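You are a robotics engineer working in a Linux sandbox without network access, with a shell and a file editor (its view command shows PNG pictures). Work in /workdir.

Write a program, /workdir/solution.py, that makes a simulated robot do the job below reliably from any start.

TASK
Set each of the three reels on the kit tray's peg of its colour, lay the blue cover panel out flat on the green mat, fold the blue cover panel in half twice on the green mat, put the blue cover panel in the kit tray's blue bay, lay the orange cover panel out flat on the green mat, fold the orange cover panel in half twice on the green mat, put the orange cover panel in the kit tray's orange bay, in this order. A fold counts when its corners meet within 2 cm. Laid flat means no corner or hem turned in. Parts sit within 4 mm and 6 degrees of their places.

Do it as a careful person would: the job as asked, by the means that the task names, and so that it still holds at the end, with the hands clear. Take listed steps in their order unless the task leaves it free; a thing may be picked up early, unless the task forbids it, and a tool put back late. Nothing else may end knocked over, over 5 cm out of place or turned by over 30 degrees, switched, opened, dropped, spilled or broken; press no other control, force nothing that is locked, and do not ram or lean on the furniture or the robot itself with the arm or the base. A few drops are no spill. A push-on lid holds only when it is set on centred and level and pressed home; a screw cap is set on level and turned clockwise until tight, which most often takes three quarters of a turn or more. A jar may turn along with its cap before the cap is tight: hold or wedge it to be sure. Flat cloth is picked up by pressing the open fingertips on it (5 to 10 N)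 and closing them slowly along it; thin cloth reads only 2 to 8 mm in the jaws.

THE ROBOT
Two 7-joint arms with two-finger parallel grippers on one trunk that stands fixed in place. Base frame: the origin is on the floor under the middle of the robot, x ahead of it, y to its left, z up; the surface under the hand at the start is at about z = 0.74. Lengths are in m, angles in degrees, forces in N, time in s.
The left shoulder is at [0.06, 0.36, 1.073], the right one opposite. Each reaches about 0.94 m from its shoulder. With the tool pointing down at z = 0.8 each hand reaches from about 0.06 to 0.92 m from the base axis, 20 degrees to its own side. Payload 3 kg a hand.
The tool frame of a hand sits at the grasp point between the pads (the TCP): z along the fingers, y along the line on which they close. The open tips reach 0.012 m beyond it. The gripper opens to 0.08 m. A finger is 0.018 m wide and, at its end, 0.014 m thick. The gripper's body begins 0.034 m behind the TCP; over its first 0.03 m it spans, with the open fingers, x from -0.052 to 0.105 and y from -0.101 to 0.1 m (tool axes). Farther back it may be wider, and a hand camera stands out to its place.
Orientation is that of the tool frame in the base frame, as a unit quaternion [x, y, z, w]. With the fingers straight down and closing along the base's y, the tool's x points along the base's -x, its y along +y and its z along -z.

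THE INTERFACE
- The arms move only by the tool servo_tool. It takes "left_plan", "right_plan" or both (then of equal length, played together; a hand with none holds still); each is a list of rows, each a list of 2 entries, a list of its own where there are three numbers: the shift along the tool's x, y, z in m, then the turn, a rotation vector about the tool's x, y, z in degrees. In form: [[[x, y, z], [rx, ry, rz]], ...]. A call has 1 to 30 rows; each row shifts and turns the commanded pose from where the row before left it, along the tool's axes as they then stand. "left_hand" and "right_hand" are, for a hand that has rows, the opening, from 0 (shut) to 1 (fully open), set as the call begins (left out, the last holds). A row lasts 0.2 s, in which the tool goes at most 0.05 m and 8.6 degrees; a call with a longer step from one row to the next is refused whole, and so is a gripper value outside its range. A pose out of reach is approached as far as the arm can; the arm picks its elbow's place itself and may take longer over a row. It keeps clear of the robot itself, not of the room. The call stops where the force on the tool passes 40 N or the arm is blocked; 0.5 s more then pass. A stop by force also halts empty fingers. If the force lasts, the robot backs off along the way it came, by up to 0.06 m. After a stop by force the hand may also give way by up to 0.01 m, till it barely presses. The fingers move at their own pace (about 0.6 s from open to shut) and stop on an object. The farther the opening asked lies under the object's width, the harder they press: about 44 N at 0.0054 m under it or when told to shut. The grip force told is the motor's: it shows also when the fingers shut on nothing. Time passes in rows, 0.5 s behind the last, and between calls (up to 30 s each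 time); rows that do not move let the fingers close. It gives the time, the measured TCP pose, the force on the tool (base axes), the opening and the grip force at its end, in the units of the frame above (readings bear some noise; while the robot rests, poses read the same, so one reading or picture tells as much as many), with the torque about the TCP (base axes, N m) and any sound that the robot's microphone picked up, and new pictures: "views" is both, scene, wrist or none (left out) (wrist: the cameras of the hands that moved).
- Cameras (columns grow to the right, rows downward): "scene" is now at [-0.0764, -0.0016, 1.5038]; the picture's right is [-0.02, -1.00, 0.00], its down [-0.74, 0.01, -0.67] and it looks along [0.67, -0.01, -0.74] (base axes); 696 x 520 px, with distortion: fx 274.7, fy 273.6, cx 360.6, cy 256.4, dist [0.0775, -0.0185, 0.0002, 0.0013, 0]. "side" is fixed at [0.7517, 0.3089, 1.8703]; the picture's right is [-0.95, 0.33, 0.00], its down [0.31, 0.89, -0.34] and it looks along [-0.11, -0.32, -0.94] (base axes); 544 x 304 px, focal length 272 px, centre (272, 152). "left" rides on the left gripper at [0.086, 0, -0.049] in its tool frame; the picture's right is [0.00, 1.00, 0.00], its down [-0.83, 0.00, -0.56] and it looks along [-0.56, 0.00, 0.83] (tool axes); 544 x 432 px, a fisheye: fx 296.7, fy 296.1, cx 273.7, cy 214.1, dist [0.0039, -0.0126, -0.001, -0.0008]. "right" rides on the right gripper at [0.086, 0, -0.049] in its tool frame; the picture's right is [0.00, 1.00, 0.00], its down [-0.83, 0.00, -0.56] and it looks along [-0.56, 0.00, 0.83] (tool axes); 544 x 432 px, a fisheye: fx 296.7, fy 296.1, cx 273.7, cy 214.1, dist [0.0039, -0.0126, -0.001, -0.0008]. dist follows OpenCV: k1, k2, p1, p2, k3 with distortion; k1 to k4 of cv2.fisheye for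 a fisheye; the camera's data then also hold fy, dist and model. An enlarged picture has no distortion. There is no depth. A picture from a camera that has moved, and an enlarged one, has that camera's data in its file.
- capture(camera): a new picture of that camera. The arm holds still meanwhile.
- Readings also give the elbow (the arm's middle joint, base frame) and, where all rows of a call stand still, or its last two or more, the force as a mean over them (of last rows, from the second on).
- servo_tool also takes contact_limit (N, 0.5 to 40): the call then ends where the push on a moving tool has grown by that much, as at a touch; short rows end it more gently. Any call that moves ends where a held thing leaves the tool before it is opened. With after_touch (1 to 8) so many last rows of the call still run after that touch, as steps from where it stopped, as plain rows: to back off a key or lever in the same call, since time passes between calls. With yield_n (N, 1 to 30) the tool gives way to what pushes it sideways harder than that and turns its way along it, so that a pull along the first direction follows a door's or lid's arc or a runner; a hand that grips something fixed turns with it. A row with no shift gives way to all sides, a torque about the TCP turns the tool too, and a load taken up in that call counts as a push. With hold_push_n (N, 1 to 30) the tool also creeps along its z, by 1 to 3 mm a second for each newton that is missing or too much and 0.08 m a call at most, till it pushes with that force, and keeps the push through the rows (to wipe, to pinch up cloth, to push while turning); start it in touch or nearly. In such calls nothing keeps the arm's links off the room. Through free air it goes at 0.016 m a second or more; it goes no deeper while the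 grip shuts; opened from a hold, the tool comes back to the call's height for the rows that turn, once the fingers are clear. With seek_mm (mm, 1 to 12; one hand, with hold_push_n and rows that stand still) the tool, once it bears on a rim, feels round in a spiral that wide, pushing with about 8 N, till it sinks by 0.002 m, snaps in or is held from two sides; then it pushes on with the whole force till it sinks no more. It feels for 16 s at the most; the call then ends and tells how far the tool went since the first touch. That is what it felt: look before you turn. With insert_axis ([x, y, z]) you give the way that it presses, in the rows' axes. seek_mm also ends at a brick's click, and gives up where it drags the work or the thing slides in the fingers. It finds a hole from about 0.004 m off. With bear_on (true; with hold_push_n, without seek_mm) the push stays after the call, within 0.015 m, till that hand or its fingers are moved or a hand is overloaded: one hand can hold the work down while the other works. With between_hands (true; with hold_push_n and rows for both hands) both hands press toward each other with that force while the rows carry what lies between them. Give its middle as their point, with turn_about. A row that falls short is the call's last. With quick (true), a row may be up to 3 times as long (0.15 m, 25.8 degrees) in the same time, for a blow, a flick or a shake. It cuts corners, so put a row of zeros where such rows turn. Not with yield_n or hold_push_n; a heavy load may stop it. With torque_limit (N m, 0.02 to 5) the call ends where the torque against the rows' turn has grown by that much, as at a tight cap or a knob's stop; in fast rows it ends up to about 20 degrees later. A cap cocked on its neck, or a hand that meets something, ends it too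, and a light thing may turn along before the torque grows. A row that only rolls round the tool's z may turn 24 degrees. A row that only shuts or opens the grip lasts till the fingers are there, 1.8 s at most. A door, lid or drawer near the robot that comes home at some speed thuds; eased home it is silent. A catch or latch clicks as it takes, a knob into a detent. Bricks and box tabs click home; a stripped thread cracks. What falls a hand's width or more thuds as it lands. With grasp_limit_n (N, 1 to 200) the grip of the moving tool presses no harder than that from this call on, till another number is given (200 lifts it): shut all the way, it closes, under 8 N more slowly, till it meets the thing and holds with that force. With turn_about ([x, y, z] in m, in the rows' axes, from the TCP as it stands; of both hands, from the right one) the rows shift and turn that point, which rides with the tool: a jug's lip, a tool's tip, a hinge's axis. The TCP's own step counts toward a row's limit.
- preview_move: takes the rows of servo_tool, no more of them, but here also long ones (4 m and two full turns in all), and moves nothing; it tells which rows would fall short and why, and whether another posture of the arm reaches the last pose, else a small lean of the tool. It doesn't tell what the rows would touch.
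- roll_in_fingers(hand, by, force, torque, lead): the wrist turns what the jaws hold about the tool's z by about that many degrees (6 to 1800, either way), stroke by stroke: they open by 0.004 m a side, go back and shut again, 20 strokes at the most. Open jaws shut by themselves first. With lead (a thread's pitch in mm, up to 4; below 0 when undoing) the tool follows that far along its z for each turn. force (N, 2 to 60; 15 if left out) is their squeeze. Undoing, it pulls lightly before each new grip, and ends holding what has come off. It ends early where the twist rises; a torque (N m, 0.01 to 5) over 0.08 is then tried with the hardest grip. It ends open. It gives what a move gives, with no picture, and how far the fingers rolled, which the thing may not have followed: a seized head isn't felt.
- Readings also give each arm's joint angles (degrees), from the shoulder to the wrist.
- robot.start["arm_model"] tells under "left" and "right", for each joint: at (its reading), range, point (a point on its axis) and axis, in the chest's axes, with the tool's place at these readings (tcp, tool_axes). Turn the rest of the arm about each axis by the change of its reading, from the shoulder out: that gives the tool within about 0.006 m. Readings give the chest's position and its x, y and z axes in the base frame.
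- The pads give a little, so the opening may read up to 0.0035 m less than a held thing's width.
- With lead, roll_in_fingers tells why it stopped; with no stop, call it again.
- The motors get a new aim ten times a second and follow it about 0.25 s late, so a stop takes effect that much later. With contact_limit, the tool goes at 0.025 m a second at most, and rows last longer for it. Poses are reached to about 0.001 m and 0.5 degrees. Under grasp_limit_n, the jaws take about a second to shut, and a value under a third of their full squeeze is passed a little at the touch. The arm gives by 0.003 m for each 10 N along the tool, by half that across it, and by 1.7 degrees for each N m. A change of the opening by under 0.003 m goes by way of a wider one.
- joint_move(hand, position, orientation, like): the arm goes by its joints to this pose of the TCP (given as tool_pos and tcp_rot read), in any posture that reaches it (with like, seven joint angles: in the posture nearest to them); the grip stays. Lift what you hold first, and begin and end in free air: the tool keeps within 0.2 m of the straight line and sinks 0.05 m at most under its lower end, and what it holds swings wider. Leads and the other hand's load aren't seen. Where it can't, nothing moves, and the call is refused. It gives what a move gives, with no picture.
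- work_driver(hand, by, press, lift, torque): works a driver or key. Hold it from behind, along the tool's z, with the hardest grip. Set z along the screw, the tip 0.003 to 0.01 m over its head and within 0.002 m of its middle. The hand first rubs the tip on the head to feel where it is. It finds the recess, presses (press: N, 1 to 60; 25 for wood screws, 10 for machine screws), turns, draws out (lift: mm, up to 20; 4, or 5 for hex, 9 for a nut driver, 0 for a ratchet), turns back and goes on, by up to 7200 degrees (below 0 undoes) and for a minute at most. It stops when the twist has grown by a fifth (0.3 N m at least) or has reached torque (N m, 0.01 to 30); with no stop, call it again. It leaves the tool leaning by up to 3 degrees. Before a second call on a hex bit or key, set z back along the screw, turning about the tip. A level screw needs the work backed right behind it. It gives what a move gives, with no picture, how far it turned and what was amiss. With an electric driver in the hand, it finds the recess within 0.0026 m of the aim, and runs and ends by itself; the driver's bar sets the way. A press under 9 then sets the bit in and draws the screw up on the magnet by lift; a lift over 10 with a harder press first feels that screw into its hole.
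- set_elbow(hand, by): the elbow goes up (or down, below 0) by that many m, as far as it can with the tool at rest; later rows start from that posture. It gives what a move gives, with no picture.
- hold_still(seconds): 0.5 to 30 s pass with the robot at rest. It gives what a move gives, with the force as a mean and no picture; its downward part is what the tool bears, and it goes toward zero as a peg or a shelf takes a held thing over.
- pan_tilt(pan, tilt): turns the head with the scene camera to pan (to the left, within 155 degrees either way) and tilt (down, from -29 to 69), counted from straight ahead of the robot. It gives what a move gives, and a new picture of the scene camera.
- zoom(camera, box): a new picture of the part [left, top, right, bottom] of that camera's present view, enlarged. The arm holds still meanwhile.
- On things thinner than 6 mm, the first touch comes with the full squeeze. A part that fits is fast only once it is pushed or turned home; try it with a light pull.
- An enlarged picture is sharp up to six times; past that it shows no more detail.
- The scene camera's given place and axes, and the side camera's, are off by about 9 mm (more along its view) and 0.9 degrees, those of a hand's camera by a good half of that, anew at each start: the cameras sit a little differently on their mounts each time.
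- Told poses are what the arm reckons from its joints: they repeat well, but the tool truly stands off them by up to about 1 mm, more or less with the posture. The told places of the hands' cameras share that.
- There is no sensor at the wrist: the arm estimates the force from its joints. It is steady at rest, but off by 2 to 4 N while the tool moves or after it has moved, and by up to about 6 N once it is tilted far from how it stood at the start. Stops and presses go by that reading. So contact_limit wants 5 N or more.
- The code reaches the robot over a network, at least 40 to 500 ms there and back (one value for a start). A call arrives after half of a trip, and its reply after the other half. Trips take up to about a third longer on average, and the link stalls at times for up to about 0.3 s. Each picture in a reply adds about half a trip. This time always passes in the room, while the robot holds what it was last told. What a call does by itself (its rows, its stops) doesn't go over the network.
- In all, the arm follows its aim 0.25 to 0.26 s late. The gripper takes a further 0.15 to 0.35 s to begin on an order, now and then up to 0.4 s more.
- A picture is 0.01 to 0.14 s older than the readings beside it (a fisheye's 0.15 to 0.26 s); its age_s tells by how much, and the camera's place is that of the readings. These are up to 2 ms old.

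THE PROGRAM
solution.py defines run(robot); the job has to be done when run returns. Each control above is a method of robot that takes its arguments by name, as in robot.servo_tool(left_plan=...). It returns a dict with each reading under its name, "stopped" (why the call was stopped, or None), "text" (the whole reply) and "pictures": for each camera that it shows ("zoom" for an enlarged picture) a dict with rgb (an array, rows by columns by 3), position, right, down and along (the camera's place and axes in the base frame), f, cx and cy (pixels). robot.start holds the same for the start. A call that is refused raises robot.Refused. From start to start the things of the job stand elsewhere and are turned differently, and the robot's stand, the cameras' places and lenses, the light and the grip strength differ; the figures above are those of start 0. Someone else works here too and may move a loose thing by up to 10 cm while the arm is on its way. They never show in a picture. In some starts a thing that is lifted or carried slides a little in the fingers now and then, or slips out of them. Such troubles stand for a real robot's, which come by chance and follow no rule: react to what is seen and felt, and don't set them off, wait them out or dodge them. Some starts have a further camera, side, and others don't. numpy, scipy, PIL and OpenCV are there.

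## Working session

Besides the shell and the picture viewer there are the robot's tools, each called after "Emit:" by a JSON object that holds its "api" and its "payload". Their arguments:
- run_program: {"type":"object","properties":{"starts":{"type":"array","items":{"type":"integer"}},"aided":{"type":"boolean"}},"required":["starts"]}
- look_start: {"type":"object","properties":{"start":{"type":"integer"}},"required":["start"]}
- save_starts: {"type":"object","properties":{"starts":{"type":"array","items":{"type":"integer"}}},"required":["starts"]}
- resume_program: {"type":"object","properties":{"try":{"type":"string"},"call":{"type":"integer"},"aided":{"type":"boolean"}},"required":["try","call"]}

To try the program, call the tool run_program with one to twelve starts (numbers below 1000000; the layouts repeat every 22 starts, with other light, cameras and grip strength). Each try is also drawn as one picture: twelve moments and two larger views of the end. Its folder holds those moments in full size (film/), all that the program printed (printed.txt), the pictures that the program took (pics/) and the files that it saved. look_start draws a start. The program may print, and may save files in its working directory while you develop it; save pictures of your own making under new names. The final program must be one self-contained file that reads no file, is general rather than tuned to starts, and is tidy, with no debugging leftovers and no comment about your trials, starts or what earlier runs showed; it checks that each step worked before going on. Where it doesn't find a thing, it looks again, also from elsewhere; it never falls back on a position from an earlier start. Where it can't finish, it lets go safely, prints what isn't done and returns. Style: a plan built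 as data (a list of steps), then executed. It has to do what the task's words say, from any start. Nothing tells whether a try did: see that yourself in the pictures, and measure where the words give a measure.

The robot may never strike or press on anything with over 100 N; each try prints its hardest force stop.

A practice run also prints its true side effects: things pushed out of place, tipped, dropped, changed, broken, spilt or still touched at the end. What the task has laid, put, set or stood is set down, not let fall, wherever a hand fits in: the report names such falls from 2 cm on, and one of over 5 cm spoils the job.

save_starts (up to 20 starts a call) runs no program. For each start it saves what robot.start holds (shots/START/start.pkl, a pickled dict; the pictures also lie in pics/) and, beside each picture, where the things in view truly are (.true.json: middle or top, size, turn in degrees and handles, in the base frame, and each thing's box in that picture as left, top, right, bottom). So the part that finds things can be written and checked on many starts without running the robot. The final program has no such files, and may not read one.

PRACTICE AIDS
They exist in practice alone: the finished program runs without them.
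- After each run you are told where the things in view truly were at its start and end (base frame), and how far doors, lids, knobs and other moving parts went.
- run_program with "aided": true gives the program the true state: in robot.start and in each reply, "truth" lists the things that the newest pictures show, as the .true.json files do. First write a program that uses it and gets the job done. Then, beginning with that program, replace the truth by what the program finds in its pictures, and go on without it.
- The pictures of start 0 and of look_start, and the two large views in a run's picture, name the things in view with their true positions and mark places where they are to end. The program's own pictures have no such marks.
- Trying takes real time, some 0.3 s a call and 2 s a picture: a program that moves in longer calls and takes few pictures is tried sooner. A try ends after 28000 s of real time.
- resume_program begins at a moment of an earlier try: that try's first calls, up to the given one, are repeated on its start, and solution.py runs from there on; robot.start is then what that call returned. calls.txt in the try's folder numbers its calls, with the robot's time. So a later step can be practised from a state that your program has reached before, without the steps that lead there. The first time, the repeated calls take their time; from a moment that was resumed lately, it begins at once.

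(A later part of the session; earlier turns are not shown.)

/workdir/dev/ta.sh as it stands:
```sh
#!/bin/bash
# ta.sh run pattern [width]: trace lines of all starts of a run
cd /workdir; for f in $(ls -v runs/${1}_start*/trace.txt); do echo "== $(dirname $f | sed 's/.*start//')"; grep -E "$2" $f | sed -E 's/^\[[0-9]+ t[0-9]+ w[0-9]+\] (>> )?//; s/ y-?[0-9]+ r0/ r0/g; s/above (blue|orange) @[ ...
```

```bash
cd /workdir; nproc; grep -h '==' runs/083_start4/trace.txt | cut -c1-90; echo; dev/ta.sh 083 'overhangs' 60 | tr '\n' ' '; echo; grep -n "upright\b\|upright =" dev/src_v8/e_reels.py dev/src_v9/e_reels.py dev/src_v10/e_reels.py | cut -c1-220; dev/ta.sh 084 'TROUBLE|MOVE' 200 | head -60
```

```text
2
[11 t19 w25] == find the mat True elbow-wall 0.00 elbowz 0.00
[26 t42 w60] == set reel 1 of 3 on its peg True elbow-wall 0.24 elbowz 1.31
[60 t93 w133] == set reel 2 of 3 on its peg True elbow-wall 0.24 elbowz 1.11
[85 t134 w190] == set reel 3 of 3 on its peg True elbow-wall 0.22 elbowz 1.17
[87 t137 w194] == make room for the blue panel True elbow-wall 0.25 elbowz 1.40
[114 t184 w289] == lay the blue panel out flat on the mat True elbow-wall 0.24 elbowz 1.21
[133 t223 w373] == fold the blue panel in half True elbow-wall 0.24 elbowz 1.21
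[160 t278 w554] == fold the blue panel in half again True elbow-wall 0.14 elbowz 1.25
[162 t280 w557] == have the blue bay within reach True elbow-wall 0.24 elbowz 1.40
[182 t320 w750] == put the blue panel in its bay True elbow-wall 0.23 elbowz 1.20
[185 t325 w755] == see the blue panel lie folded in its bay True elbow-wall 0.25 elbowz 1.
[200 t355 w831] == make room for the orange panel True elbow-wall 0.20 elbowz 1.13
[234 t408 w958] == lay the orange panel out flat on the mat True elbow-wall 0.24 elbowz 1.
[253 t449 w1109] == fold the orange panel in half True elbow-wall 0.24 elbowz 1.23
[280 t504 w1483] == fold the orange panel in half again True elbow-wall 0.13 elbowz 1.24
[282 t506 w1487] == have the orange bay within reach True elbow-wall 0.24 elbowz 1.40
[302 t547 w1817] == put the orange panel in its bay True elbow-wall 0.20 elbowz 1.16
[305 t552 w1823] == see the orange panel lie folded in its bay True elbow-wall 0.20 elbowz
[331 t596 w1943] == put the tray back True elbow-wall 0.16 elbowz 1.23

== 0 overhangs 11,21 overhangs 24 overhangs 12,19 overhangs 33 == 1 overhangs 12,19 overhangs 16 overhangs 9,17 overhangs 30 == 2 overhangs 10,19 overhangs 26 overhangs 12,19 == 3 overhangs 11,20 overhangs 19 overhangs 12,18 overhangs 29 == 4 overhangs 11,20 overhangs 23 overhangs 10,18 overhangs 38 == 6 == 9 overhangs 10,20 overhangs 24 overhangs 9,19 overhangs 40 overhangs 30 == 11 overhangs 13,22 overhangs 19 overhangs 13,20 overhangs 13 == 15 overhangs 12,20 overhangs 21 overhangs 12,18 overhangs 31 == 16 overhangs 10,19 overhangs 17 overhangs 11,18 overhangs 26 == 18 overhangs 14,21 overhangs 24 == 19 overhangs 11,21 overhangs 14 overhangs 12,18 overhangs 29 
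dev/src_v8/e_reels.py:91:    upright = lambda to: pose(to, bench.floor(to) + height / 2 + 0.009, heading(to - SHOULDER[hand]) + 180, 54)
dev/src_v8/e_reels.py:92:    down = upright(free_spot(bench, view, colour, xy, lambda to: 0.55 < reach(hand, to) < 0.8 and clearance(upright(to), things) > 0.015))
dev/src_v8/e_reels.py:101:    """Takes an upright reel from above and lowers it over its peg."""
dev/src_v9/e_reels.py:91:    upright = lambda to: pose(to, bench.floor(to) + height / 2 + 0.009, heading(to - SHOULDER[hand]) + 180, 54)
dev/src_v9/e_reels.py:92:    down = upright(free_spot(bench, view, colour, xy, lambda to: 0.68 < reach(hand, to) < 0.8 and clearance(upright(to), things) > 0.015))
dev/src_v9/e_reels.py:101:    """Takes an upright reel from above and lowers it over its peg."""
dev/src_v10/e_reels.py:91:    upright = lambda to: pose(to, bench.floor(to) + height / 2 + 0.009, heading(to - SHOULDER[hand]) + 180, 54)
dev/src_v10/e_reels.py:92:    down = upright(free_spot(bench, view, colour, xy, lambda to: 0.68 < reach(hand, to) < 0.8 and clearance(upright(to), things) > 0.015))
dev/src_v10/e_reels.py:101:    """Takes an upright reel from above and lowers it over its peg."""
== 2
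MOVE the left hand fell short of [  0.402   0.251   1.044 -90.    -13.     10.   ]  time_s: 24.2 left_tool_pos: [0.3633, 0.1642, 0.9135] left_tcp_rot: [0.704, 0.701, -0.069, 0.091] left_ft_force: [0.2
MOVE the left hand fell short of [  0.402   0.251   1.044 -90.    -13.     10.   ]  time_s: 70.7 left_tool_pos: [0.3625, 0.1635, 0.9132] left_tcp_rot: [0.704, 0.701, -0.069, 0.09] left_ft_force: [-0.4
MOVE the left hand fell short of [  0.402   0.252   1.044 -90.    -16.     10.   ]  time_s: 98.2 left_tool_pos: [0.3658, 0.1679, 0.92] left_tcp_rot: [0.7, 0.7, -0.093, 0.107] left_ft_force: [-1.0, 0.3
== 4
== 5
pinch TROUBLE the fingers did not get hold of the cloth l:49,241,11 r0.55 F6 w0.0
lift_corner TROUBLE the fingers did not get hold of the cloth l:49,241,11 r0.55 F6 w0.0
== 6
MOVE a move was stopped in row 8 (right hand): the held thing left the tool; the commanded pose is now the measured one r:181,-230,153 r0.57 F1 w0.0 time_s: 34.3 left_tool_pos: [0.4803, 0.5488, 1.1509
mount_reel TROUBLE a move was stopped in row 8 (right hand): the held thing left the tool; the commanded pose is now the measured one r:181,-230,153 r0.57 F1 w0.0
MOVE a move was stopped in row 10 (right hand): the held thing left the tool; the commanded pose is now the measured one r:193,-178,157 r0.59 F1 w0.0 time_s: 72.0 left_tool_pos: [0.4799, 0.5488, 1.151
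mount_reel TROUBLE a move was stopped in row 10 (right hand): the held thing left the tool; the commanded pose is now the measured one r:193,-178,157 r0.59 F1 w0.0
MOVE the right hand fell short of [ 6.79000e-01 -7.40000e-02  7.94000e-01  2.04805e+02  5.40000e+01
MOVE the right hand fell short of [ 6.79000e-01 -7.40000e-02  7.94000e-01  2.04805e+02  5.40000e+01
MOVE the right hand fell short of [ 6.79000e-01 -7.40000e-02  7.94000e-01  2.04805e+02  5.40000e+01
MOVE the right hand fell short of [ 6.79000e-01 -7.40000e-02  7.94000e-01  2.04805e+02  5.40000e+01
MOVE a move was stopped in row 9 (right hand): the force on the tool passed its limit at 55 N (the readings are from after the stop); the commanded pose is now the measured one r:56,176,20 r0.66 F2 w1
lift_corner TROUBLE a move was stopped in row 9 (right hand): the force on the tool passed its limit at 55 N (the readings are from after the stop); the commanded pose is now the measured one r:56,176
== 7
press TROUBLE the fingertips do not come to rest on the cloth l:-84,473,11 r0.31 F5 w80.0
slide TROUBLE the fingertips do not come to rest on the cloth l:-84,473,11 r0.31 F5 w80.0
press TROUBLE the fingertips do not come to rest on the cloth l:-85,473,11 r0.31 F3 w80.0
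slide TROUBLE the fingertips do not come to rest on the cloth l:-85,473,11 r0.31 F3 w80.0
== 11
MOVE a move was stopped in row 11 (right hand): the held thing left the tool; the commanded pose is now the measured one  time_s: 74.5 left_tool_pos: [0.4799, 0.5488, 1.1513] left_tcp_rot: [0.383, 0.9
mount_reel TROUBLE a move was stopped in row 11 (right hand): the held thing left the tool; the commanded pose is now the measured one 
pinch TROUBLE the fingers did not get hold of the cloth l:39,243,11 r0.48 F6 w0.0
lift_corner TROUBLE the fingers did not get hold of the cloth l:39,243,11 r0.48 F6 w0.0
== 12
== 14
MOVE a move was stopped in row 8 (right hand): the held thing left the tool; the commanded pose is now the measured one r:49,-216,139 r0.50 F-1 w0.0 time_s: 38.9 left_tool_pos: [0.4803, 0.5493, 1.1499
mount_reel TROUBLE a move was stopped in row 8 (right hand): the held thing left the tool; the commanded pose is now the measured one r:49,-216,139 r0.50 F-1 w0.0
take_reel TROUBLE the hand met something on its way to the black reel r:5,-122,46 r0.50 F-1 w79.4
mount_reel TROUBLE the hand met something on its way to the black reel r:5,-122,46 r0.50 F-1 w79.4
MOVE a move was stopped in row 8 (right hand): the held thing left the tool; the commanded pose is now the measured one r:10,-245,141 r0.46 F-1 w0.0 time_s: 69.8 left_tool_pos: [0.4805, 0.5484, 1.1499
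mount_reel TROUBLE a move was stopped in row 8 (right hand): the held thing left the tool; the commanded pose is now the measured one r:10,-245,141 r0.46 F-1 w0.0
MOVE a move was stopped in row 13 (right hand): the held thing left the tool; the commanded pose is now the measured one r:80,-361,150 r0.51 F-3 w0.0 time_s: 88.1 left_tool_pos: [0.4807, 0.5487, 1.150
mount_reel TROUBLE a move was stopped in row 13 (right hand): the held thing left the tool; the commanded pose is now the measured one r:80,-361,150 r0.51 F-3 w0.0
== 16
MOVE a move was stopped in row 7 (right hand): the held thing left the tool; the commanded pose is now the measured one r:78,-86,138 r0.58 F-0 w0.0 time_s: 61.8 left_tool_pos: [0.4809, 0.5487, 1.1512]
mount_reel TROUBLE a move was stopped in row 7 (right hand): the held thing left the tool; the commanded pose is now the measured one r:78,-86,138 r0.58 F-0 w0.0
pinch TROUBLE the fingers did not get hold of the cloth l:44,234,11 r0.49 F8 w0.0
lift_corner TROUBLE the fingers did not get hold of the cloth l:44,234,11 r0.49 F8 w0.0
== 17
== 18
pinch TROUBLE the fingers did not get hold of the cloth r:17,237,11 r0.68 F5 w0.0
lift_corner TROUBLE the fingers did not get hold of the cloth r:17,237,11 r0.68 F5 w0.0
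== 20
MOVE a move was stopped in row 9 (right hand): the held thing left the tool; the commanded pose is now the measured one  time_s: 73.9 left_tool_pos: [0.4805, 0.5478, 1.1507] left_tcp_rot: [0.382, 0.92
mount_reel TROUBLE a move was stopped in row 9 (right hand): the held thing left the tool; the commanded pose is now the measured one 
MOVE a move was stopped in row 13 (right hand): the held thing left the tool; the commanded pose is now the measured one  time_s: 162.9 left_tool_pos: [0.4809, 0.5632, 1.1498] left_tcp_rot: [0.383, 0.
mount_reel TROUBLE a move was stopped in row 13 (right hand): the held thing left the tool; the commanded pose is now the measured one 
```

```bash
cd /workdir; dev/ta.sh 083 '>> (fold1|flat|fold2|stowed)|see (blue|orange)' 150 | awk '/==/{print;next} /^see/{s=$0; next} /fold1/{print s} {print}' | head -120
```

```text
== 0
see blue @-10,-3 yaw 0.1 size 297,350 area 1.008 diag 439,450 | F open 1.0 -156,168,0 -147,-174,0 135,-174,0 124,168,2 top2
fold1 H near -6,-2 far -6,3 ang -1.0 top15
flat 215,5,113 217,7,109 -11,-8,-4 -8,-3,-2 top113 o0.44 seen -12,-9
fold2 M12 -15,-4,-5 -12,-1,4 -11,-8,-5 -10,-5,-3 top41 o0.27 seen -12,-5 -46 155,183
stowed M11 -72,-77,2 -65,-75,5 -63,-75,3 -62,-72,3 top43 o0.27 seen 0,1 -3 152,184 0.26
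see orange @-15,-4 yaw 2.2 size 296,348 area 0.993 diag 433,446 | F open 1.0 135,-168,0 114,172,0 -168,160,1 -143,-177,0 top2
fold1 H near -6,2 far -9,5 ang -7.2 top13
flat 215,8,108 215,5,105 -15,-22,-7 -12,-8,-2 top108 o0.44 seen 0,0
fold2 M34 -10,10,-1 -6,4,3 -12,-24,-6 -10,-11,-3 top30 o0.28 seen -9,-20 -44 142,191
stowed M20 -62,-50,6 -52,-57,11 -56,-69,8 -59,-63,8 top21 o0.28 seen 6,17 -6 159,186 0.27
== 1
see blue @-18,-2 yaw 2.3 size 298,350 area 1.008 diag 438,450 | F open 1.0 -171,162,0 -148,-178,0 133,-168,0 109,173,2 top2
fold1 H near -7,-1 far -8,3 ang -0.8 top15
flat 201,8,108 216,4,112 -2,-8,-3 -2,2,0 top112 o0.43 seen -3,-6
fold2 M23 -13,6,13 -6,3,15 -2,-8,-3 -3,-1,0 top26 o0.27 seen -15,0 -46 149,185
stowed M16 -60,-74,14 -48,-77,16 -44,-75,13 -49,-73,14 top24 o0.27 seen 5,7 3 156,190 0.27
see orange @-9,-1 yaw -0.4 size 297,349 area 1.000 diag 435,448 | F open 1.0 135,-175,0 127,167,0 -154,169,1 -147,-172,0 top2
fold1 H near -9,4 far -9,5 ang -6.7 top11
flat 213,4,107 214,-1,104 -2,-22,-20 -12,-16,-3 top107 o0.43 seen -8,-24
fold2 M26 -11,-19,-12 -6,-26,-1 4,-20,-22 -20,-13,-16 top27 o0.27 seen -9,-24 -42 149,181
stowed M44 -66,-71,18 -49,-86,34 -57,-57,2 -73,-68,27 top34 o0.26 seen -2,-5 2 159,190 0.28
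== 2
see blue @-5,2 yaw -2.2 size 298,351 area 1.006 diag 438,450 | F open 1.0 -143,178,0 -146,-164,0 134,-174,0 137,167,2 top3
fold1 H near -7,-2 far -8,3 ang -0.8 top15
flat 212,2,103 212,4,101 -20,-2,-8 -18,5,-3 top103 o0.45 seen -23,-4
fold2 M11 -24,2,-6 -18,2,0 -22,-3,-8 -22,4,-6 top29 o0.27 seen -21,0 -43 145,185
stowed M16 -74,-80,4 -64,-80,10 -64,-71,2 -66,-67,2 top31 o0.26 seen 2,-3 -5 153,189 0.27
see orange @-17,-4 yaw 2.1 size 297,349 area 1.002 diag 436,449 | F open 1.0 135,-170,0 113,171,0 -168,161,1 -147,-179,0 top2
fold1 H near -8,4 far -9,5 ang -6.3 top15
see orange @-4,-35 yaw -12.4 size 168,188 area 0.247 diag 207,217 | H near -26,-11 far -13,2 ang -37.1 top49
fold1 H near -26,-11 far -13,2 ang -37.1 top49
== 3
see blue @-9,-4 yaw -0.4 size 297,350 area 1.006 diag 438,451 | F open 1.0 -152,168,0 -145,-173,0 136,-176,0 129,166,2 top3
fold1 H near -8,-2 far -8,2 ang -0.2 top15
flat 212,4,107 212,5,103 -17,-1,-8 -13,3,-1 top107 o0.45 seen -20,-5
fold2 M9 -22,2,-5 -15,4,1 -18,-2,-5 -16,2,-3 top28 o0.27 seen -19,1 -45 145,185
stowed M13 -68,-71,14 -55,-72,14 -60,-71,13 -63,-67,13 top32 o0.27 seen 12,3 -5 156,187 0.27
see orange @-21,-5 yaw 2.0 size 292,337 area 0.943 diag 421,434 | F open 0.98 131,-167,0 111,168,0 -171,144,1 -151,-162,0 top22
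fold1 H near -6,1 far -9,5 ang -6.1 top12
flat 214,9,110 214,5,106 -14,-23,-7 -11,-9,-2 top110 o0.44 seen 0,0
fold2 M35 -12,10,-1 -8,7,2 -12,-24,-8 -9,-10,-2 top27 o0.28 seen -10,-22 -44 143,193
stowed M23 -69,-45,12 -64,-52,14 -76,-67,10 -69,-58,16 top22 o0.27 seen 11,8 -12 156,194 0.26
== 4
see blue @-10,-2 yaw 0.2 size 297,350 area 1.004 diag 437,450 | F open 1.0 -156,168,0 -146,-173,0 136,-173,0 125,168,2 top3
fold1 H near -7,-2 far -7,4 ang -0.4 top15
flat 213,-1,104 214,1,101 -21,4,-7 -17,10,-3 top104 o0.45 seen -23,2
fold2 M10 -25,9,-5 -18,10,2 -18,2,-5 -19,9,-3 top28 o0.28 seen -22,7 -40 146,187
stowed M13 -71,-75,2 -59,-75,5 -58,-74,3 -61,-70,3 top31 o0.27 seen 5,-6 -2 156,188 0.27
see orange @-14,-18 yaw -0.3 size 300,350 area 0.989 diag 426,448 | F open 1.0 133,-190,0 119,152,0 -161,146,1 -133,-177,0 top13
fold1 H near -9,-0 far -9,6 ang -7.4 top12
flat 211,4,103 211,2,101 -16,-33,-17 -20,-13,-6 top103 o0.43 seen 0,0
fold2 M47 -7,9,-2 -4,6,-2 -9,-36,-18 -12,-20,-11 top28 o0.29 seen -7,-30 -41 144,199
stowed M41 -67,-39,7 -61,-43,7 -71,-80,3 -79,-63,11 top30 o0.28 seen 15,5 -7 156,203 0.28
== 6
== 9
see blue @-12,-3 yaw 0.3 size 298,350 area 1.006 diag 439,450 | F open 1.0 -160,167,0 -149,-174,0 133,-173,0 121,168,2 top2
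fold1 H near -7,-2 far -6,3 ang -0.8 top15
flat 215,4,112 215,5,109 -11,-8,-6 -7,-2,-2 top112 o0.45 seen -12,-8
fold2 M10 -22,-2,-8 -18,0,0 -14,-6,-7 -14,-2,-4 top30 o0.27 seen -19,1 -42 153,185
stowed M21 -70,-85,9 -62,-82,18 -52,-78,2 -54,-72,3 top25 o0.27 seen 1,-3 -2 151,185 0.27
see orange @-14,0 yaw -1.4 size 297,350 area 0.994 diag 426,446 | F open 1.0 127,-175,0 123,166,0 -159,167,1 -137,-158,0 top7
fold1 H near -25,26 far -25,4 ang -4.4 top15
flat 210,27,86 203,3,99 -9,-43,-18 12,-36,-8 top104 o0.44 seen 0,0
fold2 M88 -30,35,-6 -12,8,-6 -3,-46,-12 20,-38,-6 top25 o0.31 seen -1,-39 -44 148,221
fold2 M88 -35,34,-7 -10,3,-6 0,-39,-25 17,-35,-18 top21 o0.3 seen 1,-27 -52 159,208
== 11
see blue @-12,-1 yaw 0.9 size 299,349 area 1.006 diag 438,451 | F open 1.0 -160,167,0 -142,-174,0 137,-170,0 122,172,2 top2
fold1 H near -9,1 far -8,3 ang -1.0 top15
flat 214,4,112 214,3,107 -6,-8,-4 -11,5,-1 top112 o0.44 seen -9,-10
fold2 M15 -10,-5,-4 -3,-6,6 -9,-9,-4 -13,1,-2 top41 o0.28 seen -10,-8 -43 152,182
stowed M18 -62,-77,15 -54,-77,16 -60,-70,15 -66,-64,17 top44 o0.26 seen 9,-3 -5 159,190 0.28
see orange @-18,-0 yaw 3.0 size 297,348 area 0.996 diag 436,448 | F open 1.0 137,-163,1 110,177,0 -170,162,1 -143,-177,0 top3
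fold1 H near -9,5 far -9,4 ang -6.5 top16
flat 213,4,102 213,-1,99 21,-19,-2 -21,23,-4 top102 o0.41 seen -6,5
fold2 M50 -1,11,-1 4,4,0 20,-19,-2 -20,11,-4 top29 o0.28 seen -21,11 -42 151,198
stowed M120 -43,-81,11 -35,-89,8 61,-59,2 -58,-68,16 top94 o0.22 seen 18,11 9 180,183 0.25
== 15
see blue @-15,-3 yaw 1.8 size 297,347 area 0.995 diag 436,447 | F open 1.0 -165,163,0 -144,-175,0 135,-167,0 115,171,2 top10
fold1 H near -7,-0 far -7,3 ang -0.4 top16
flat 215,5,112 216,5,107 -7,-2,-4 -7,7,0 top112 o0.44 seen -9,-4
fold2 M9 -14,-0,-3 -7,-0,3 -8,-3,-4 -9,3,-1 top28 o0.28 seen -13,0 -45 157,184
stowed M14 -65,-79,7 -53,-79,10 -56,-73,7 -62,-70,6 top26 o0.27 seen 4,0 -1 153,188 0.27
see orange @-14,-1 yaw 0.8 size 297,349 area 0.999 diag 436,449 | F open 1.0 134,-169,0 120,172,0 -161,169,1 -147,-171,0 top3
fold1 H near -6,2 far -8,5 ang -6.7 top12
flat 212,11,103 213,7,102 -12,-24,-16 -17,-5,-8 top103 o0.44 seen 0,0
fold2 M44 -10,14,-1 -9,12,7 -9,-26,-14 -16,-10,-8 top26 o0.29 seen -7,-20 -42 145,199
stowed M38 -70,-35,13 -67,-41,20 -68,-73,14 -80,-58,22 top25 o0.27 seen 10,8 -16 167,204 0.28
== 16
see blue @-13,5 yaw 0.9 size 297,347 area 0.995 diag 436,449 | F open 1.0 -161,173,0 -143,-168,0 133,-164,0 120,177,1 top7
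fold1 H near -8,-3 far -5,3 ang -1.2 top16
flat 213,1,111 214,3,106 -9,-2,3 -13,12,0 top111 o0.43 seen -8,-1
fold2 M17 -18,3,-3 -15,6,1 -6,-9,1 -13,5,-2 top39 o0.28 seen -10,-6 -44 151,187
stowed M16 -75,-64,6 -66,-64,9 -62,-72,11 -69,-60,5 top44 o0.27 seen 2,-2 -5 157,191 0.28
see orange @-16,1 yaw 1.5 size 298,349 area 1.002 diag 436,449 | F open 1.0 134,-167,0 115,174,0 -166,167,1 -148,-174,0 top2
fold1 H near -7,2 far -8,5 ang -6.7 top13
flat 213,9,104 213,5,103 -19,-17,-10 -20,-2,-5 top104 o0.44 seen 0,0
fold2 M28 -10,9,-1 -10,7,6 -19,-16,-8 -21,-4,-4 top23 o0.28 seen -17,-12 -47 143,188
stowed M20 -60,-57,11 -56,-62,11 -72,-73,6 -70,-66,13 top25 o0.28 seen 10,3 -7 157,193 0.27
== 18
see blue @-12,-5 yaw 1.0 size 298,350 area 1.008 diag 439,451 | F open 1.0 -160,164,0 -145,-177,0 137,-173,0 121,169,2 top2
fold1 H near -7,-0 far -8,3 ang -0.4 top15
flat 213,-0,106 213,1,103 -18,3,-5 -15,9,-1 top106 o0.45 seen -20,1
fold2 M9 -21,3,-5 -14,3,1 -16,-0,-4 -14,6,-2 top34 o0.27 seen -19,2 -44 143,186
stowed M17 -68,-80,2 -55,-83,6 -59,-72,2 -58,-67,5 top42 o0.25 seen 3,1 -0 148,185 0.27
== 19
see blue @-19,-6 yaw 1.8 size 297,341 area 0.977 diag 434,439 | F open 1.0 -168,161,0 -146,-177,0 119,-168,0 114,168,1 top4
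fold1 H near -7,-3 far 2,1 ang -1.5 top15
flat 213,1,110 213,3,106 -3,-4,-5 -7,-1,0 top110 o0.43 seen -5,-6
fold2 M11 -10,-2,-2 -0,-4,2 -5,-7,-4 -7,-5,-2 top28 o0.27 seen -7,-5 -41 150,184
stowed M15 -73,-76,4 -58,-79,6 -68,-76,3 -70,-76,4 top27 o0.27 seen 5,-10 -4 155,191 0.28
see orange @-16,-5 yaw 3.3 size 296,350 area 0.997 diag 435,448 | F open 1.0 137,-166,0 110,175,0 -171,159,1 -141,-181,0 top12
fold1 H near -6,2 far -8,5 ang -6.3 top13
flat 212,8,103 212,5,103 -9,-24,-5 -12,-3,-3 top103 o0.43 seen -9,-25
fold2 M25 -18,-14,-8 -14,-17,-6 -18,-20,-10 -23,3,-4 top23 o0.28 seen -15,-17 -43 155,183
stowed M26 -69,-78,3 -64,-82,10 -70,-77,2 -74,-58,7 top28 o0.27 seen 5,-9 -7 160,187 0.27
```

```bash
cd /workdir; for s in 3 4 9 11 0; do echo "== $s"; awk '/make room for the orange/{p=1} /fold the orange panel in half T/{p=0} p' runs/083_start$s/trace.txt | grep -vE ' jm |slid ' | sed -E 's/^\[([0-9]+) t[0-9]+ w[0-9]+\]/\1/' | cut -c1-170; done
```

```text
== 3
244 == make room for the orange panel True elbow-wall 0.29 elbowz 1.15
245 see orange @290,309 yaw -5.6 size 296,347 area 0.987 diag 431,444 | F open 1.0 419,124,-2 443,464,-2 162,492,-1 139,152,0 top3
250 press l:159,311,11 y-6 r0.64 F5 w80.1 j6 [32]
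253 slide True to -20,309 6
254 see orange @-20,309 yaw 0.0 size 298,346 area 0.994 diag 433,448 | F open 1.0 127,137,0 119,477,-2 -163,479,-1 -155,138,0 top3
260 press r:-10,169,13 y90 r0.68 F5 w79.8 j6 [37]
263 slide True to -12,-6 0
264 see orange @-14,-3 yaw 1.2 size 297,349 area 1.002 diag 434,447 | F open 1.0 136,-172,0 120,170,0 -161,165,1 -146,-175,0 top3
265 see orange @-14,-4 yaw 0.9 size 298,349 area 1.002 diag 436,449 | F open 1.0 136,-172,0 120,170,0 -161,165,1 -146,-175,0 top3
265 == lay the orange panel out flat on the mat True elbow-wall 0.29 elbowz 1.22
266 see orange @-14,-4 yaw 0.9 size 298,349 area 1.002 diag 436,449 | F open 1.0 136,-172,0 120,170,0 -161,165,1 -146,-175,0 top3
272 press l:-150,-9,15 y-179 r0.52 F9 w39.0 r:101,-4,14 y181 r0.66 F6 w38.7 j6 [51, 46]
274 pinch TROUBLE the fingers did not get hold of the cloth l:-150,-9,15 y-179 r0.52 F9 w1.8 r:102,-3,14 y181 r0.66 F5 w0.0
283 see orange @-21,-5 yaw 2.0 size 292,337 area 0.943 diag 421,434 | F open 0.98 131,-167,0 111,168,0 -171,144,1 -151,-162,0 top22
289 press l:-146,-10,15 y-178 r0.53 F6 w38.5 r:106,-1,14 y183 r0.67 F6 w39.0 j6 [50, 48]
291 pinch l:-146,-11,15 y-178 r0.53 F5 w1.8 r:107,-1,14 y182 r0.67 F6 w1.8
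292 >> gather 0,8 -2,-14 -1,-17 -1,10 top 26
301 above orange @-64,57 yaw -5.9 size 297,176 area 0.491 | H near -6,1 far -9,5 ang -6.1 top12
301 >> fold1 H near -6,1 far -9,5 ang -6.1 top12
== 4
200 == make room for the orange panel True elbow-wall 0.20 elbowz 1.13
201 see orange @306,366 yaw -10.5 size 296,347 area 0.990 diag 432,444 | F open 1.0 419,169,-2 472,507,-2 194,557,-1 142,222,-2 top0
206 press l:179,390,12 y-11 r0.61 F5 w79.9 j6 [28]
209 slide True to -14,405 11
210 see orange @-14,406 yaw 0.0 size 297,343 area 0.993 diag 434,447 | F open 1.0 134,233,-2 123,574,-2 -159,573,-1 -148,233,-2 top0
215 press r:-14,254,11 y0 r0.75 F5 w43.9 j6 [47]
226 peel r:-14,258,15 y-0 r0.76 F1 w2.0 | -15,-141,-1 327,-137,-2 327,145,-1 -14,127,-2
232 lifted
233 see orange @-13,-14 yaw -1.6 size 299,351 area 0.990 diag 425,447 | F open 1.0 133,-190,0 119,152,0 -161,146,1 -133,-177,0 top13
234 see orange @-14,-18 yaw -0.3 size 300,350 area 0.989 diag 426,448 | F open 1.0 133,-190,0 119,152,0 -161,146,1 -133,-177,0 top13
234 == lay the orange panel out flat on the mat True elbow-wall 0.24 elbowz 1.12
235 see orange @-14,-18 yaw -0.3 size 300,350 area 0.989 diag 426,448 | F open 1.0 133,-190,0 119,152,0 -161,146,1 -133,-177,0 top13
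241 press l:-148,-21,15 y-180 r0.46 F6 w38.6 r:103,-20,15 y180 r0.64 F8 w39.3 j6 [62, 43]
243 pinch l:-149,-21,15 y-180 r0.46 F6 w1.7 r:103,-20,14 y180 r0.64 F5 w1.7
244 >> gather 1,14 4,-18 2,-11 -9,8 top 15
253 above orange @-62,2 yaw -6.8 size 299,176 area 0.497 | H near -9,-0 far -9,6 ang -7.4 top12
253 >> fold1 H near -9,-0 far -9,6 ang -7.4 top12
== 9
236 == make room for the orange panel True elbow-wall 0.15 elbowz 1.16
237 see orange @306,367 yaw -12.6 size 294,348 area 0.990 diag 433,444 | F open 1.0 407,167,-2 475,502,-2 199,563,-1 136,228,-2 top2
242 press l:177,386,11 y-12 r0.61 F7 w80.0 j6 [28]
244 STOP lift row 1 (left hand): the force on the tool passed its limit at 40 N (th l:-145,395,12 y0 r0.29 F1 w80.0
245 SHORT lift as far as the arm can: row 2 (row 2: joint 4 at its end (1 is at the shoulder); short by 0.022 m and 0.0 degrees) right_tool_pos: [0.5299, -0.3047, 1.17] r
246 slide True to -14,405 13
247 see orange @-15,404 yaw -0.4 size 296,346 area 0.987 diag 435,445 | F open 1.0 128,230,-2 122,571,-2 -160,574,-1 -152,232,-2 top2
252 press r:-15,253,12 y-0 r0.75 F3 w44.2 j6 [47]
263 peel r:-15,257,16 y-0 r0.76 F0 w1.8 | -14,-139,-2 328,-133,-2 327,149,-1 -14,131,-2
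269 lifted
270 see orange @-16,-9 yaw 7.4 size 298,341 area 0.953 diag 422,417 | F open 0.97 109,-105,1 116,156,0 -164,151,1 -134,-171,0 top20
271 see orange @-13,-2 yaw 4.4 size 298,341 area 0.953 diag 423,418 | F open 0.97 109,-105,1 116,156,0 -164,151,1 -134,-171,0 top20
276 press r:-9,68,14 y94 r0.61 F6 w79.8 j6 [29]
279 slide True to -13,108 0
279 >> untuck
280 see orange @-13,93 yaw 1.5 size 294,347 area 0.987 diag 429,444 | F open 1.0 131,-75,0 118,264,-2 -163,259,-1 -143,-80,0 top7
284 press l:-8,-47,13 y-88 r0.58 F3 w80.0 j6 [32]
287 slide True to -12,-6 -1
288 see orange @-13,3 yaw -2.1 size 296,349 area 0.993 diag 425,444 | F open 1.0 127,-175,0 123,166,0 -159,167,1 -137,-158,0 top7
289 see orange @-14,0 yaw -1.4 size 297,350 area 0.994 diag 426,446 | F open 1.0 127,-175,0 123,166,0 -159,167,1 -137,-158,0 top7
289 == lay the orange panel out flat on the mat True elbow-wall 0.24 elbowz 1.12
290 see orange @-14,0 yaw -1.4 size 297,350 area 0.994 diag 426,446 | F open 1.0 127,-175,0 123,166,0 -159,167,1 -137,-158,0 top7
297 press l:-149,0,15 y-181 r0.45 F7 w38.9 r:102,-4,15 y179 r0.65 F6 w38.9 j6 [62, 44]
299 pinch l:-149,0,15 y-181 r0.45 F8 w1.6 r:103,-4,15 y179 r0.65 F7 w1.8
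300 >> gather 8,18 -1,-15 -1,-16 -1,1 top 13
309 above orange @-58,-1 yaw -5.5 size 302,179 area 0.509 | H near -25,26 far -25,4 ang -4.4 top15
309 >> fold1 H near -25,26 far -25,4 ang -4.4 top15
== 11
194 == make room for the orange panel True elbow-wall 0.20 elbowz 1.15
195 see orange @283,300 yaw -1.7 size 295,346 area 0.987 diag 431,444 | F open 1.0 424,125,-1 425,466,-2 143,474,-1 143,133,0 top2
200 press l:154,305,12 y-2 r0.58 F5 w80.0 j6 [30]
202 SHORT lift ached as far as the arm can: row 2 (row 2: the arm would meet the robot's body; short by 0.025 m and 0.0 degrees) right_tool_pos: [0.53, -0.3046, 1.17] rig
203 slide True to -20,300 2
204 see orange @-22,302 yaw 1.0 size 297,347 area 0.992 diag 433,446 | F open 1.0 127,132,1 114,471,-2 -168,468,-1 -154,127,0 top2
209 press r:-20,162,14 y91 r0.68 F4 w79.8 j6 [37]
212 slide True to -12,-6 -1
213 see orange @-18,1 yaw 2.9 size 296,348 area 0.995 diag 434,446 | F open 1.0 137,-163,1 110,177,0 -170,162,1 -143,-177,0 top3
214 see orange @-18,-0 yaw 3.0 size 297,348 area 0.997 diag 436,448 | F open 1.0 137,-163,1 110,177,0 -170,162,1 -143,-177,0 top3
214 == lay the orange panel out flat on the mat True elbow-wall 0.24 elbowz 1.22
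215 see orange @-18,-0 yaw 3.0 size 297,348 area 0.996 diag 436,448 | F open 1.0 137,-163,1 110,177,0 -170,162,1 -143,-177,0 top3
221 press l:-152,-10,15 y-177 r0.45 F9 w38.6 r:97,4,15 y183 r0.65 F5 w39.4 j6 [63, 44]
223 pinch l:-153,-11,15 y-177 r0.45 F6 w1.7 r:98,4,15 y183 r0.65 F6 w1.7
224 >> gather 0,11 2,-17 0,-17 -2,12 top 15
233 above orange @-64,3 yaw -6.9 size 301,174 area 0.497 | H near -9,5 far -9,4 ang -6.5 top16
233 >> fold1 H near -9,5 far -9,4 ang -6.5 top16
== 0
238 == make room for the orange panel True elbow-wall 0.20 elbowz 1.17
239 see orange @287,312 yaw -5.0 size 296,346 area 0.983 diag 430,445 | F open 1.0 419,128,-2 435,469,-2 153,489,-1 138,151,0 top2
244 press l:158,323,11 y-5 r0.69 F6 w79.9 j6 [38]
247 slide True to -20,312 5
248 see orange @-19,311 yaw 1.4 size 298,346 area 0.990 diag 432,446 | F open 1.0 130,143,0 114,482,-2 -168,477,-1 -152,137,0 top2
254 press r:-16,181,13 y91 r0.76 F3 w79.9 j6 [51]
257 slide True to -12,-6 -1
258 see orange @-19,2 yaw 4.1 size 296,349 area 0.994 diag 434,447 | F open 1.0 137,-158,0 103,183,0 -177,161,0 -142,-177,0 top2
262 press l:36,-64,13 y-86 r0.70 F5 w79.9 j6 [40]
265 slide True to -12,-6 -4
266 see orange @-13,-4 yaw 2.3 size 296,347 area 0.990 diag 433,445 | F open 1.0 135,-168,0 114,172,0 -168,160,1 -143,-177,0 top2
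267 see orange @-15,-4 yaw 2.2 size 297,348 area 0.993 diag 433,446 | F open 1.0 135,-168,0 114,172,0 -168,160,1 -143,-177,0 top2
267 == lay the orange panel out flat on the mat True elbow-wall 0.24 elbowz 1.14
268 see orange @-15,-4 yaw 2.2 size 296,348 area 0.993 diag 433,446 | F open 1.0 135,-168,0 114,172,0 -168,160,1 -143,-177,0 top2
275 press l:-150,-12,15 y-177 r0.52 F9 w38.5 r:103,-1,14 y182 r0.74 F7 w39.4 j6 [48, 59]
277 pinch l:-151,-13,15 y-177 r0.52 F8 w2.0 r:104,-0,14 y183 r0.74 F5 w2.0
278 >> gather 5,18 1,-17 1,-17 2,9 top 14
287 above orange @-62,3 yaw -6.9 size 299,176 area 0.496 | H near -6,2 far -9,5 ang -7.2 top13
287 >> fold1 H near -6,2 far -9,5 ang -7.2 top13
```

```bash
cd /workdir; grep -A3 "MOVE the right hand fell short" runs/084_start6/trace.txt | head -12 | cut -c1-900; grep -E "SHORT" runs/084_start6/trace.txt | head -3 | cut -c1-300;  grep -l stand_reel runs/0[5-8]*/trace.txt | head -20; for s in 6 15 16; do grep -m3 -E "see blue" runs/083_start$s/trace.txt | cut -c1-170; done; cat dev/ed.py
```

```text
[56 t98 w139] MOVE the right hand fell short of [ 6.79000e-01 -7.40000e-02  7.94000e-01  2.04805e+02  5.40000e+01
  0.00000e+00] r:241,-41,132 y205 r0.68 F2 w34.2 time_s: 98.4 left_tool_pos: [0.4802, 0.5502, 1.1503] left_tcp_rot: [0.382, 0.924, -0.002, 0.0] left_ft_force: [1.0, 0.1, 1.2] left_moment: [-0.26, 0.1, -0.03] left_gripper_width: 0.08 left_grasp_force: 0.0 left_joint angles: [-23.7, -17.6, -0.6, 125.8, 0.0, 71.9, -69.2] left_elbow: [0.0442, 0.3541, 1.399] right_tool_pos: [0.6799, -0.0746, 0.8742] right_tcp_rot: [0.879, 0.192, 0.426, -0.096] right_ft_force: [-0.3, -1. [([23.3, 38.5, 1.7, 122.3, 0.6, -32.7, -181.2], [0.2991, -0.254, 1.2689])]
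[61 t111 w157] jm r [1, -16, 0, 122, 0, 74, -69] [0.0501, -0.36, 1.3989] err -0,1,-0
[64 t116 w164] jm r [27, 26, 0, 125, -1, 4, -179] [0.2508, -0.2621, 1.319] err -0,-1,0
--
[70 t134 w190] MOVE the right hand fell short of [ 6.79000e-01 -7.40000e-02  7.94000e-01  2.04805e+02  5.40000e+01
  0.00000e+00] r:242,-40,133 y204 r0.68 F4 w34.2 time_s: 134.1 left_tool_pos: [0.4803, 0.5501, 1.1503] left_tcp_rot: [0.382, 0.924, -0.002, 0.0] left_ft_force: [1.0, -1.2, 1.1] left_moment: [-0.13, 0.06, -0.14] left_gripper_width: 0.08 left_grasp_force: 0.1 left_joint angles: [-23.7, -17.6, -0.6, 125.8, 0.0, 71.9, -69.2] left_elbow: [0.0442, 0.3541, 1.399] right_tool_pos: [0.6811, -0.0734, 0.875] right_tcp_rot: [0.879, 0.19, 0.428, -0.094] right_ft_force: [1.8, -2. [([24.0, 38.7, 1.1, 122.0, 1.3, -32.7, -181.3], [0.2981, -0.252, 1.268])]
[74 t143 w205] == set reel 2 of 3 on its peg False elbow-wall 0.29 elbowz 1.17
[75 t146 w207] jm r [1, -16, 0, 122, 0, 74, -69] [0.049, -0.36, 1.3991] err -0,-0,0
--
[84 t169 w240] MOVE the right hand fell short of [ 6.79000e-01 -7.40000e-02  7.94000e-01  2.04805e+02  5.40000e+01
  0.00000e+00] r:240,-40,134 y205 r0.68 F4 w34.2 time_s: 168.9 left_tool_pos: [0.4802, 0.5501, 1.1503] left_tcp_rot: [0.382, 0.924, -0.002, 0.0] left_ft_force: [0.2, 2.1, 0.6] left_moment: [-0.4, -0.02, 0.04] left_gripper_width: 0.08 left_grasp_force: 0.2 left_joint angles: [-23.6, -17.6, -0.7, 125.8, -0.1, 71.9, -69.2] left_elbow: [0.0442, 0.3541, 1.399] right_tool_pos: [0.679, -0.0736, 0.8759] right_tcp_rot: [0.878, 0.196, 0.427, -0.095] right_ft_force: [1.8, 0.7 [([23.3, 38.3, 1.8, 122.5, 0.6, -32.7, -181.6], [0.2979, -0.2551, 1.27])]
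[56 t98 w139] SHORT stand_reel as far as the arm can: row 2 (row 2: joint 6 at its end (1 is at the shoulder); short by 0.023 m and 0.0 degrees) right joints allow a turn about the tool's z of: [320.0, -50.0] chest position: [0.000
[70 t134 w190] SHORT stand_reel as far as the arm can: row 2 (row 2: joint 6 at its end (1 is at the shoulder); short by 0.023 m and 0.0 degrees) right joints allow a turn about the tool's z of: [320.0, -50.0] chest position: [0.000
[84 t169 w240] SHORT stand_reel as far as the arm can: row 2 (row 2: joint 6 at its end (1 is at the shoulder); short by 0.024 m and 0.0 degrees) right joints allow a turn about the tool's z of: [320.0, -50.0] chest position: [0.0, 
runs/076_start21/trace.txt
runs/079_start4/trace.txt
runs/084_start6/trace.txt
[109 t174 w283] see blue @-86,348 yaw 8.8 size 308,353 area 0.960 diag 436,399 | F open 1.0 -219,493,-54 -193,158,-4 85,198,-2 26,534,-1 top2
[117 t189 w309] see blue @-14,404 yaw -0.8 size 288,346 area 0.971 diag 435,422 | F open 1.0 -155,574,-2 -151,234,-2 131,230,-2 127,570,0 top0
[140 t223 w378] see blue @-14,38 yaw -16.3 size 339,361 area 0.928 diag 362,446 | F open 0.96 -167,159,0 -60,-68,0 132,-172,0 112,167,2 top15
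[114 t250 w393] see blue @-82,356 yaw 9.9 size 330,364 area 0.927 diag 435,367 | F open 1.0 -222,497,-54 -185,163,-2 93,212,-2 24,546,-1 top2
[122 t268 w421] see blue @-15,404 yaw 0.8 size 289,347 area 0.988 diag 436,440 | F open 1.0 -161,571,-2 -148,230,-2 134,233,-2 121,574,-1 top0
[145 t311 w509] see blue @-20,6 yaw 4.5 size 297,350 area 1.007 diag 437,448 | F open 1.0 -177,166,-2 -140,-173,0 137,-153,0 101,187,2 top11
[139 t275 w401] see blue @-77,371 yaw 1.8 size 293,346 area 0.956 diag 437,403 | F open 1.0 -218,537,-20 -206,196,-6 75,202,-2 58,543,-1 top1
[147 t292 w426] see blue @-13,405 yaw -0.6 size 296,349 area 0.996 diag 436,448 | F open 1.0 -155,576,-2 -150,234,-2 132,230,-2 126,572,-1 top0
[170 t332 w509] see blue @-16,-6 yaw 12.8 size 305,353 area 0.957 diag 434,411 | F open 0.97 -165,161,0 -146,-180,0 89,-86,6 114,166,2 top23
def sub(f,a,b,n=1):
    s=open(f).read(); assert s.count(a)>=1,(f,a); open(f,'w').write(s.replace(a,b) if n==0 else s.replace(a,b,n))
A='src/a_base.py'; B='src/b_eyes.py'; G='src/g_cloth.py'; E='src/e_reels.py'; D='src/d_bench.py'; C='src/c_find.py'; F='src/f_tray.py'; Z='src/z_plan.py'
```

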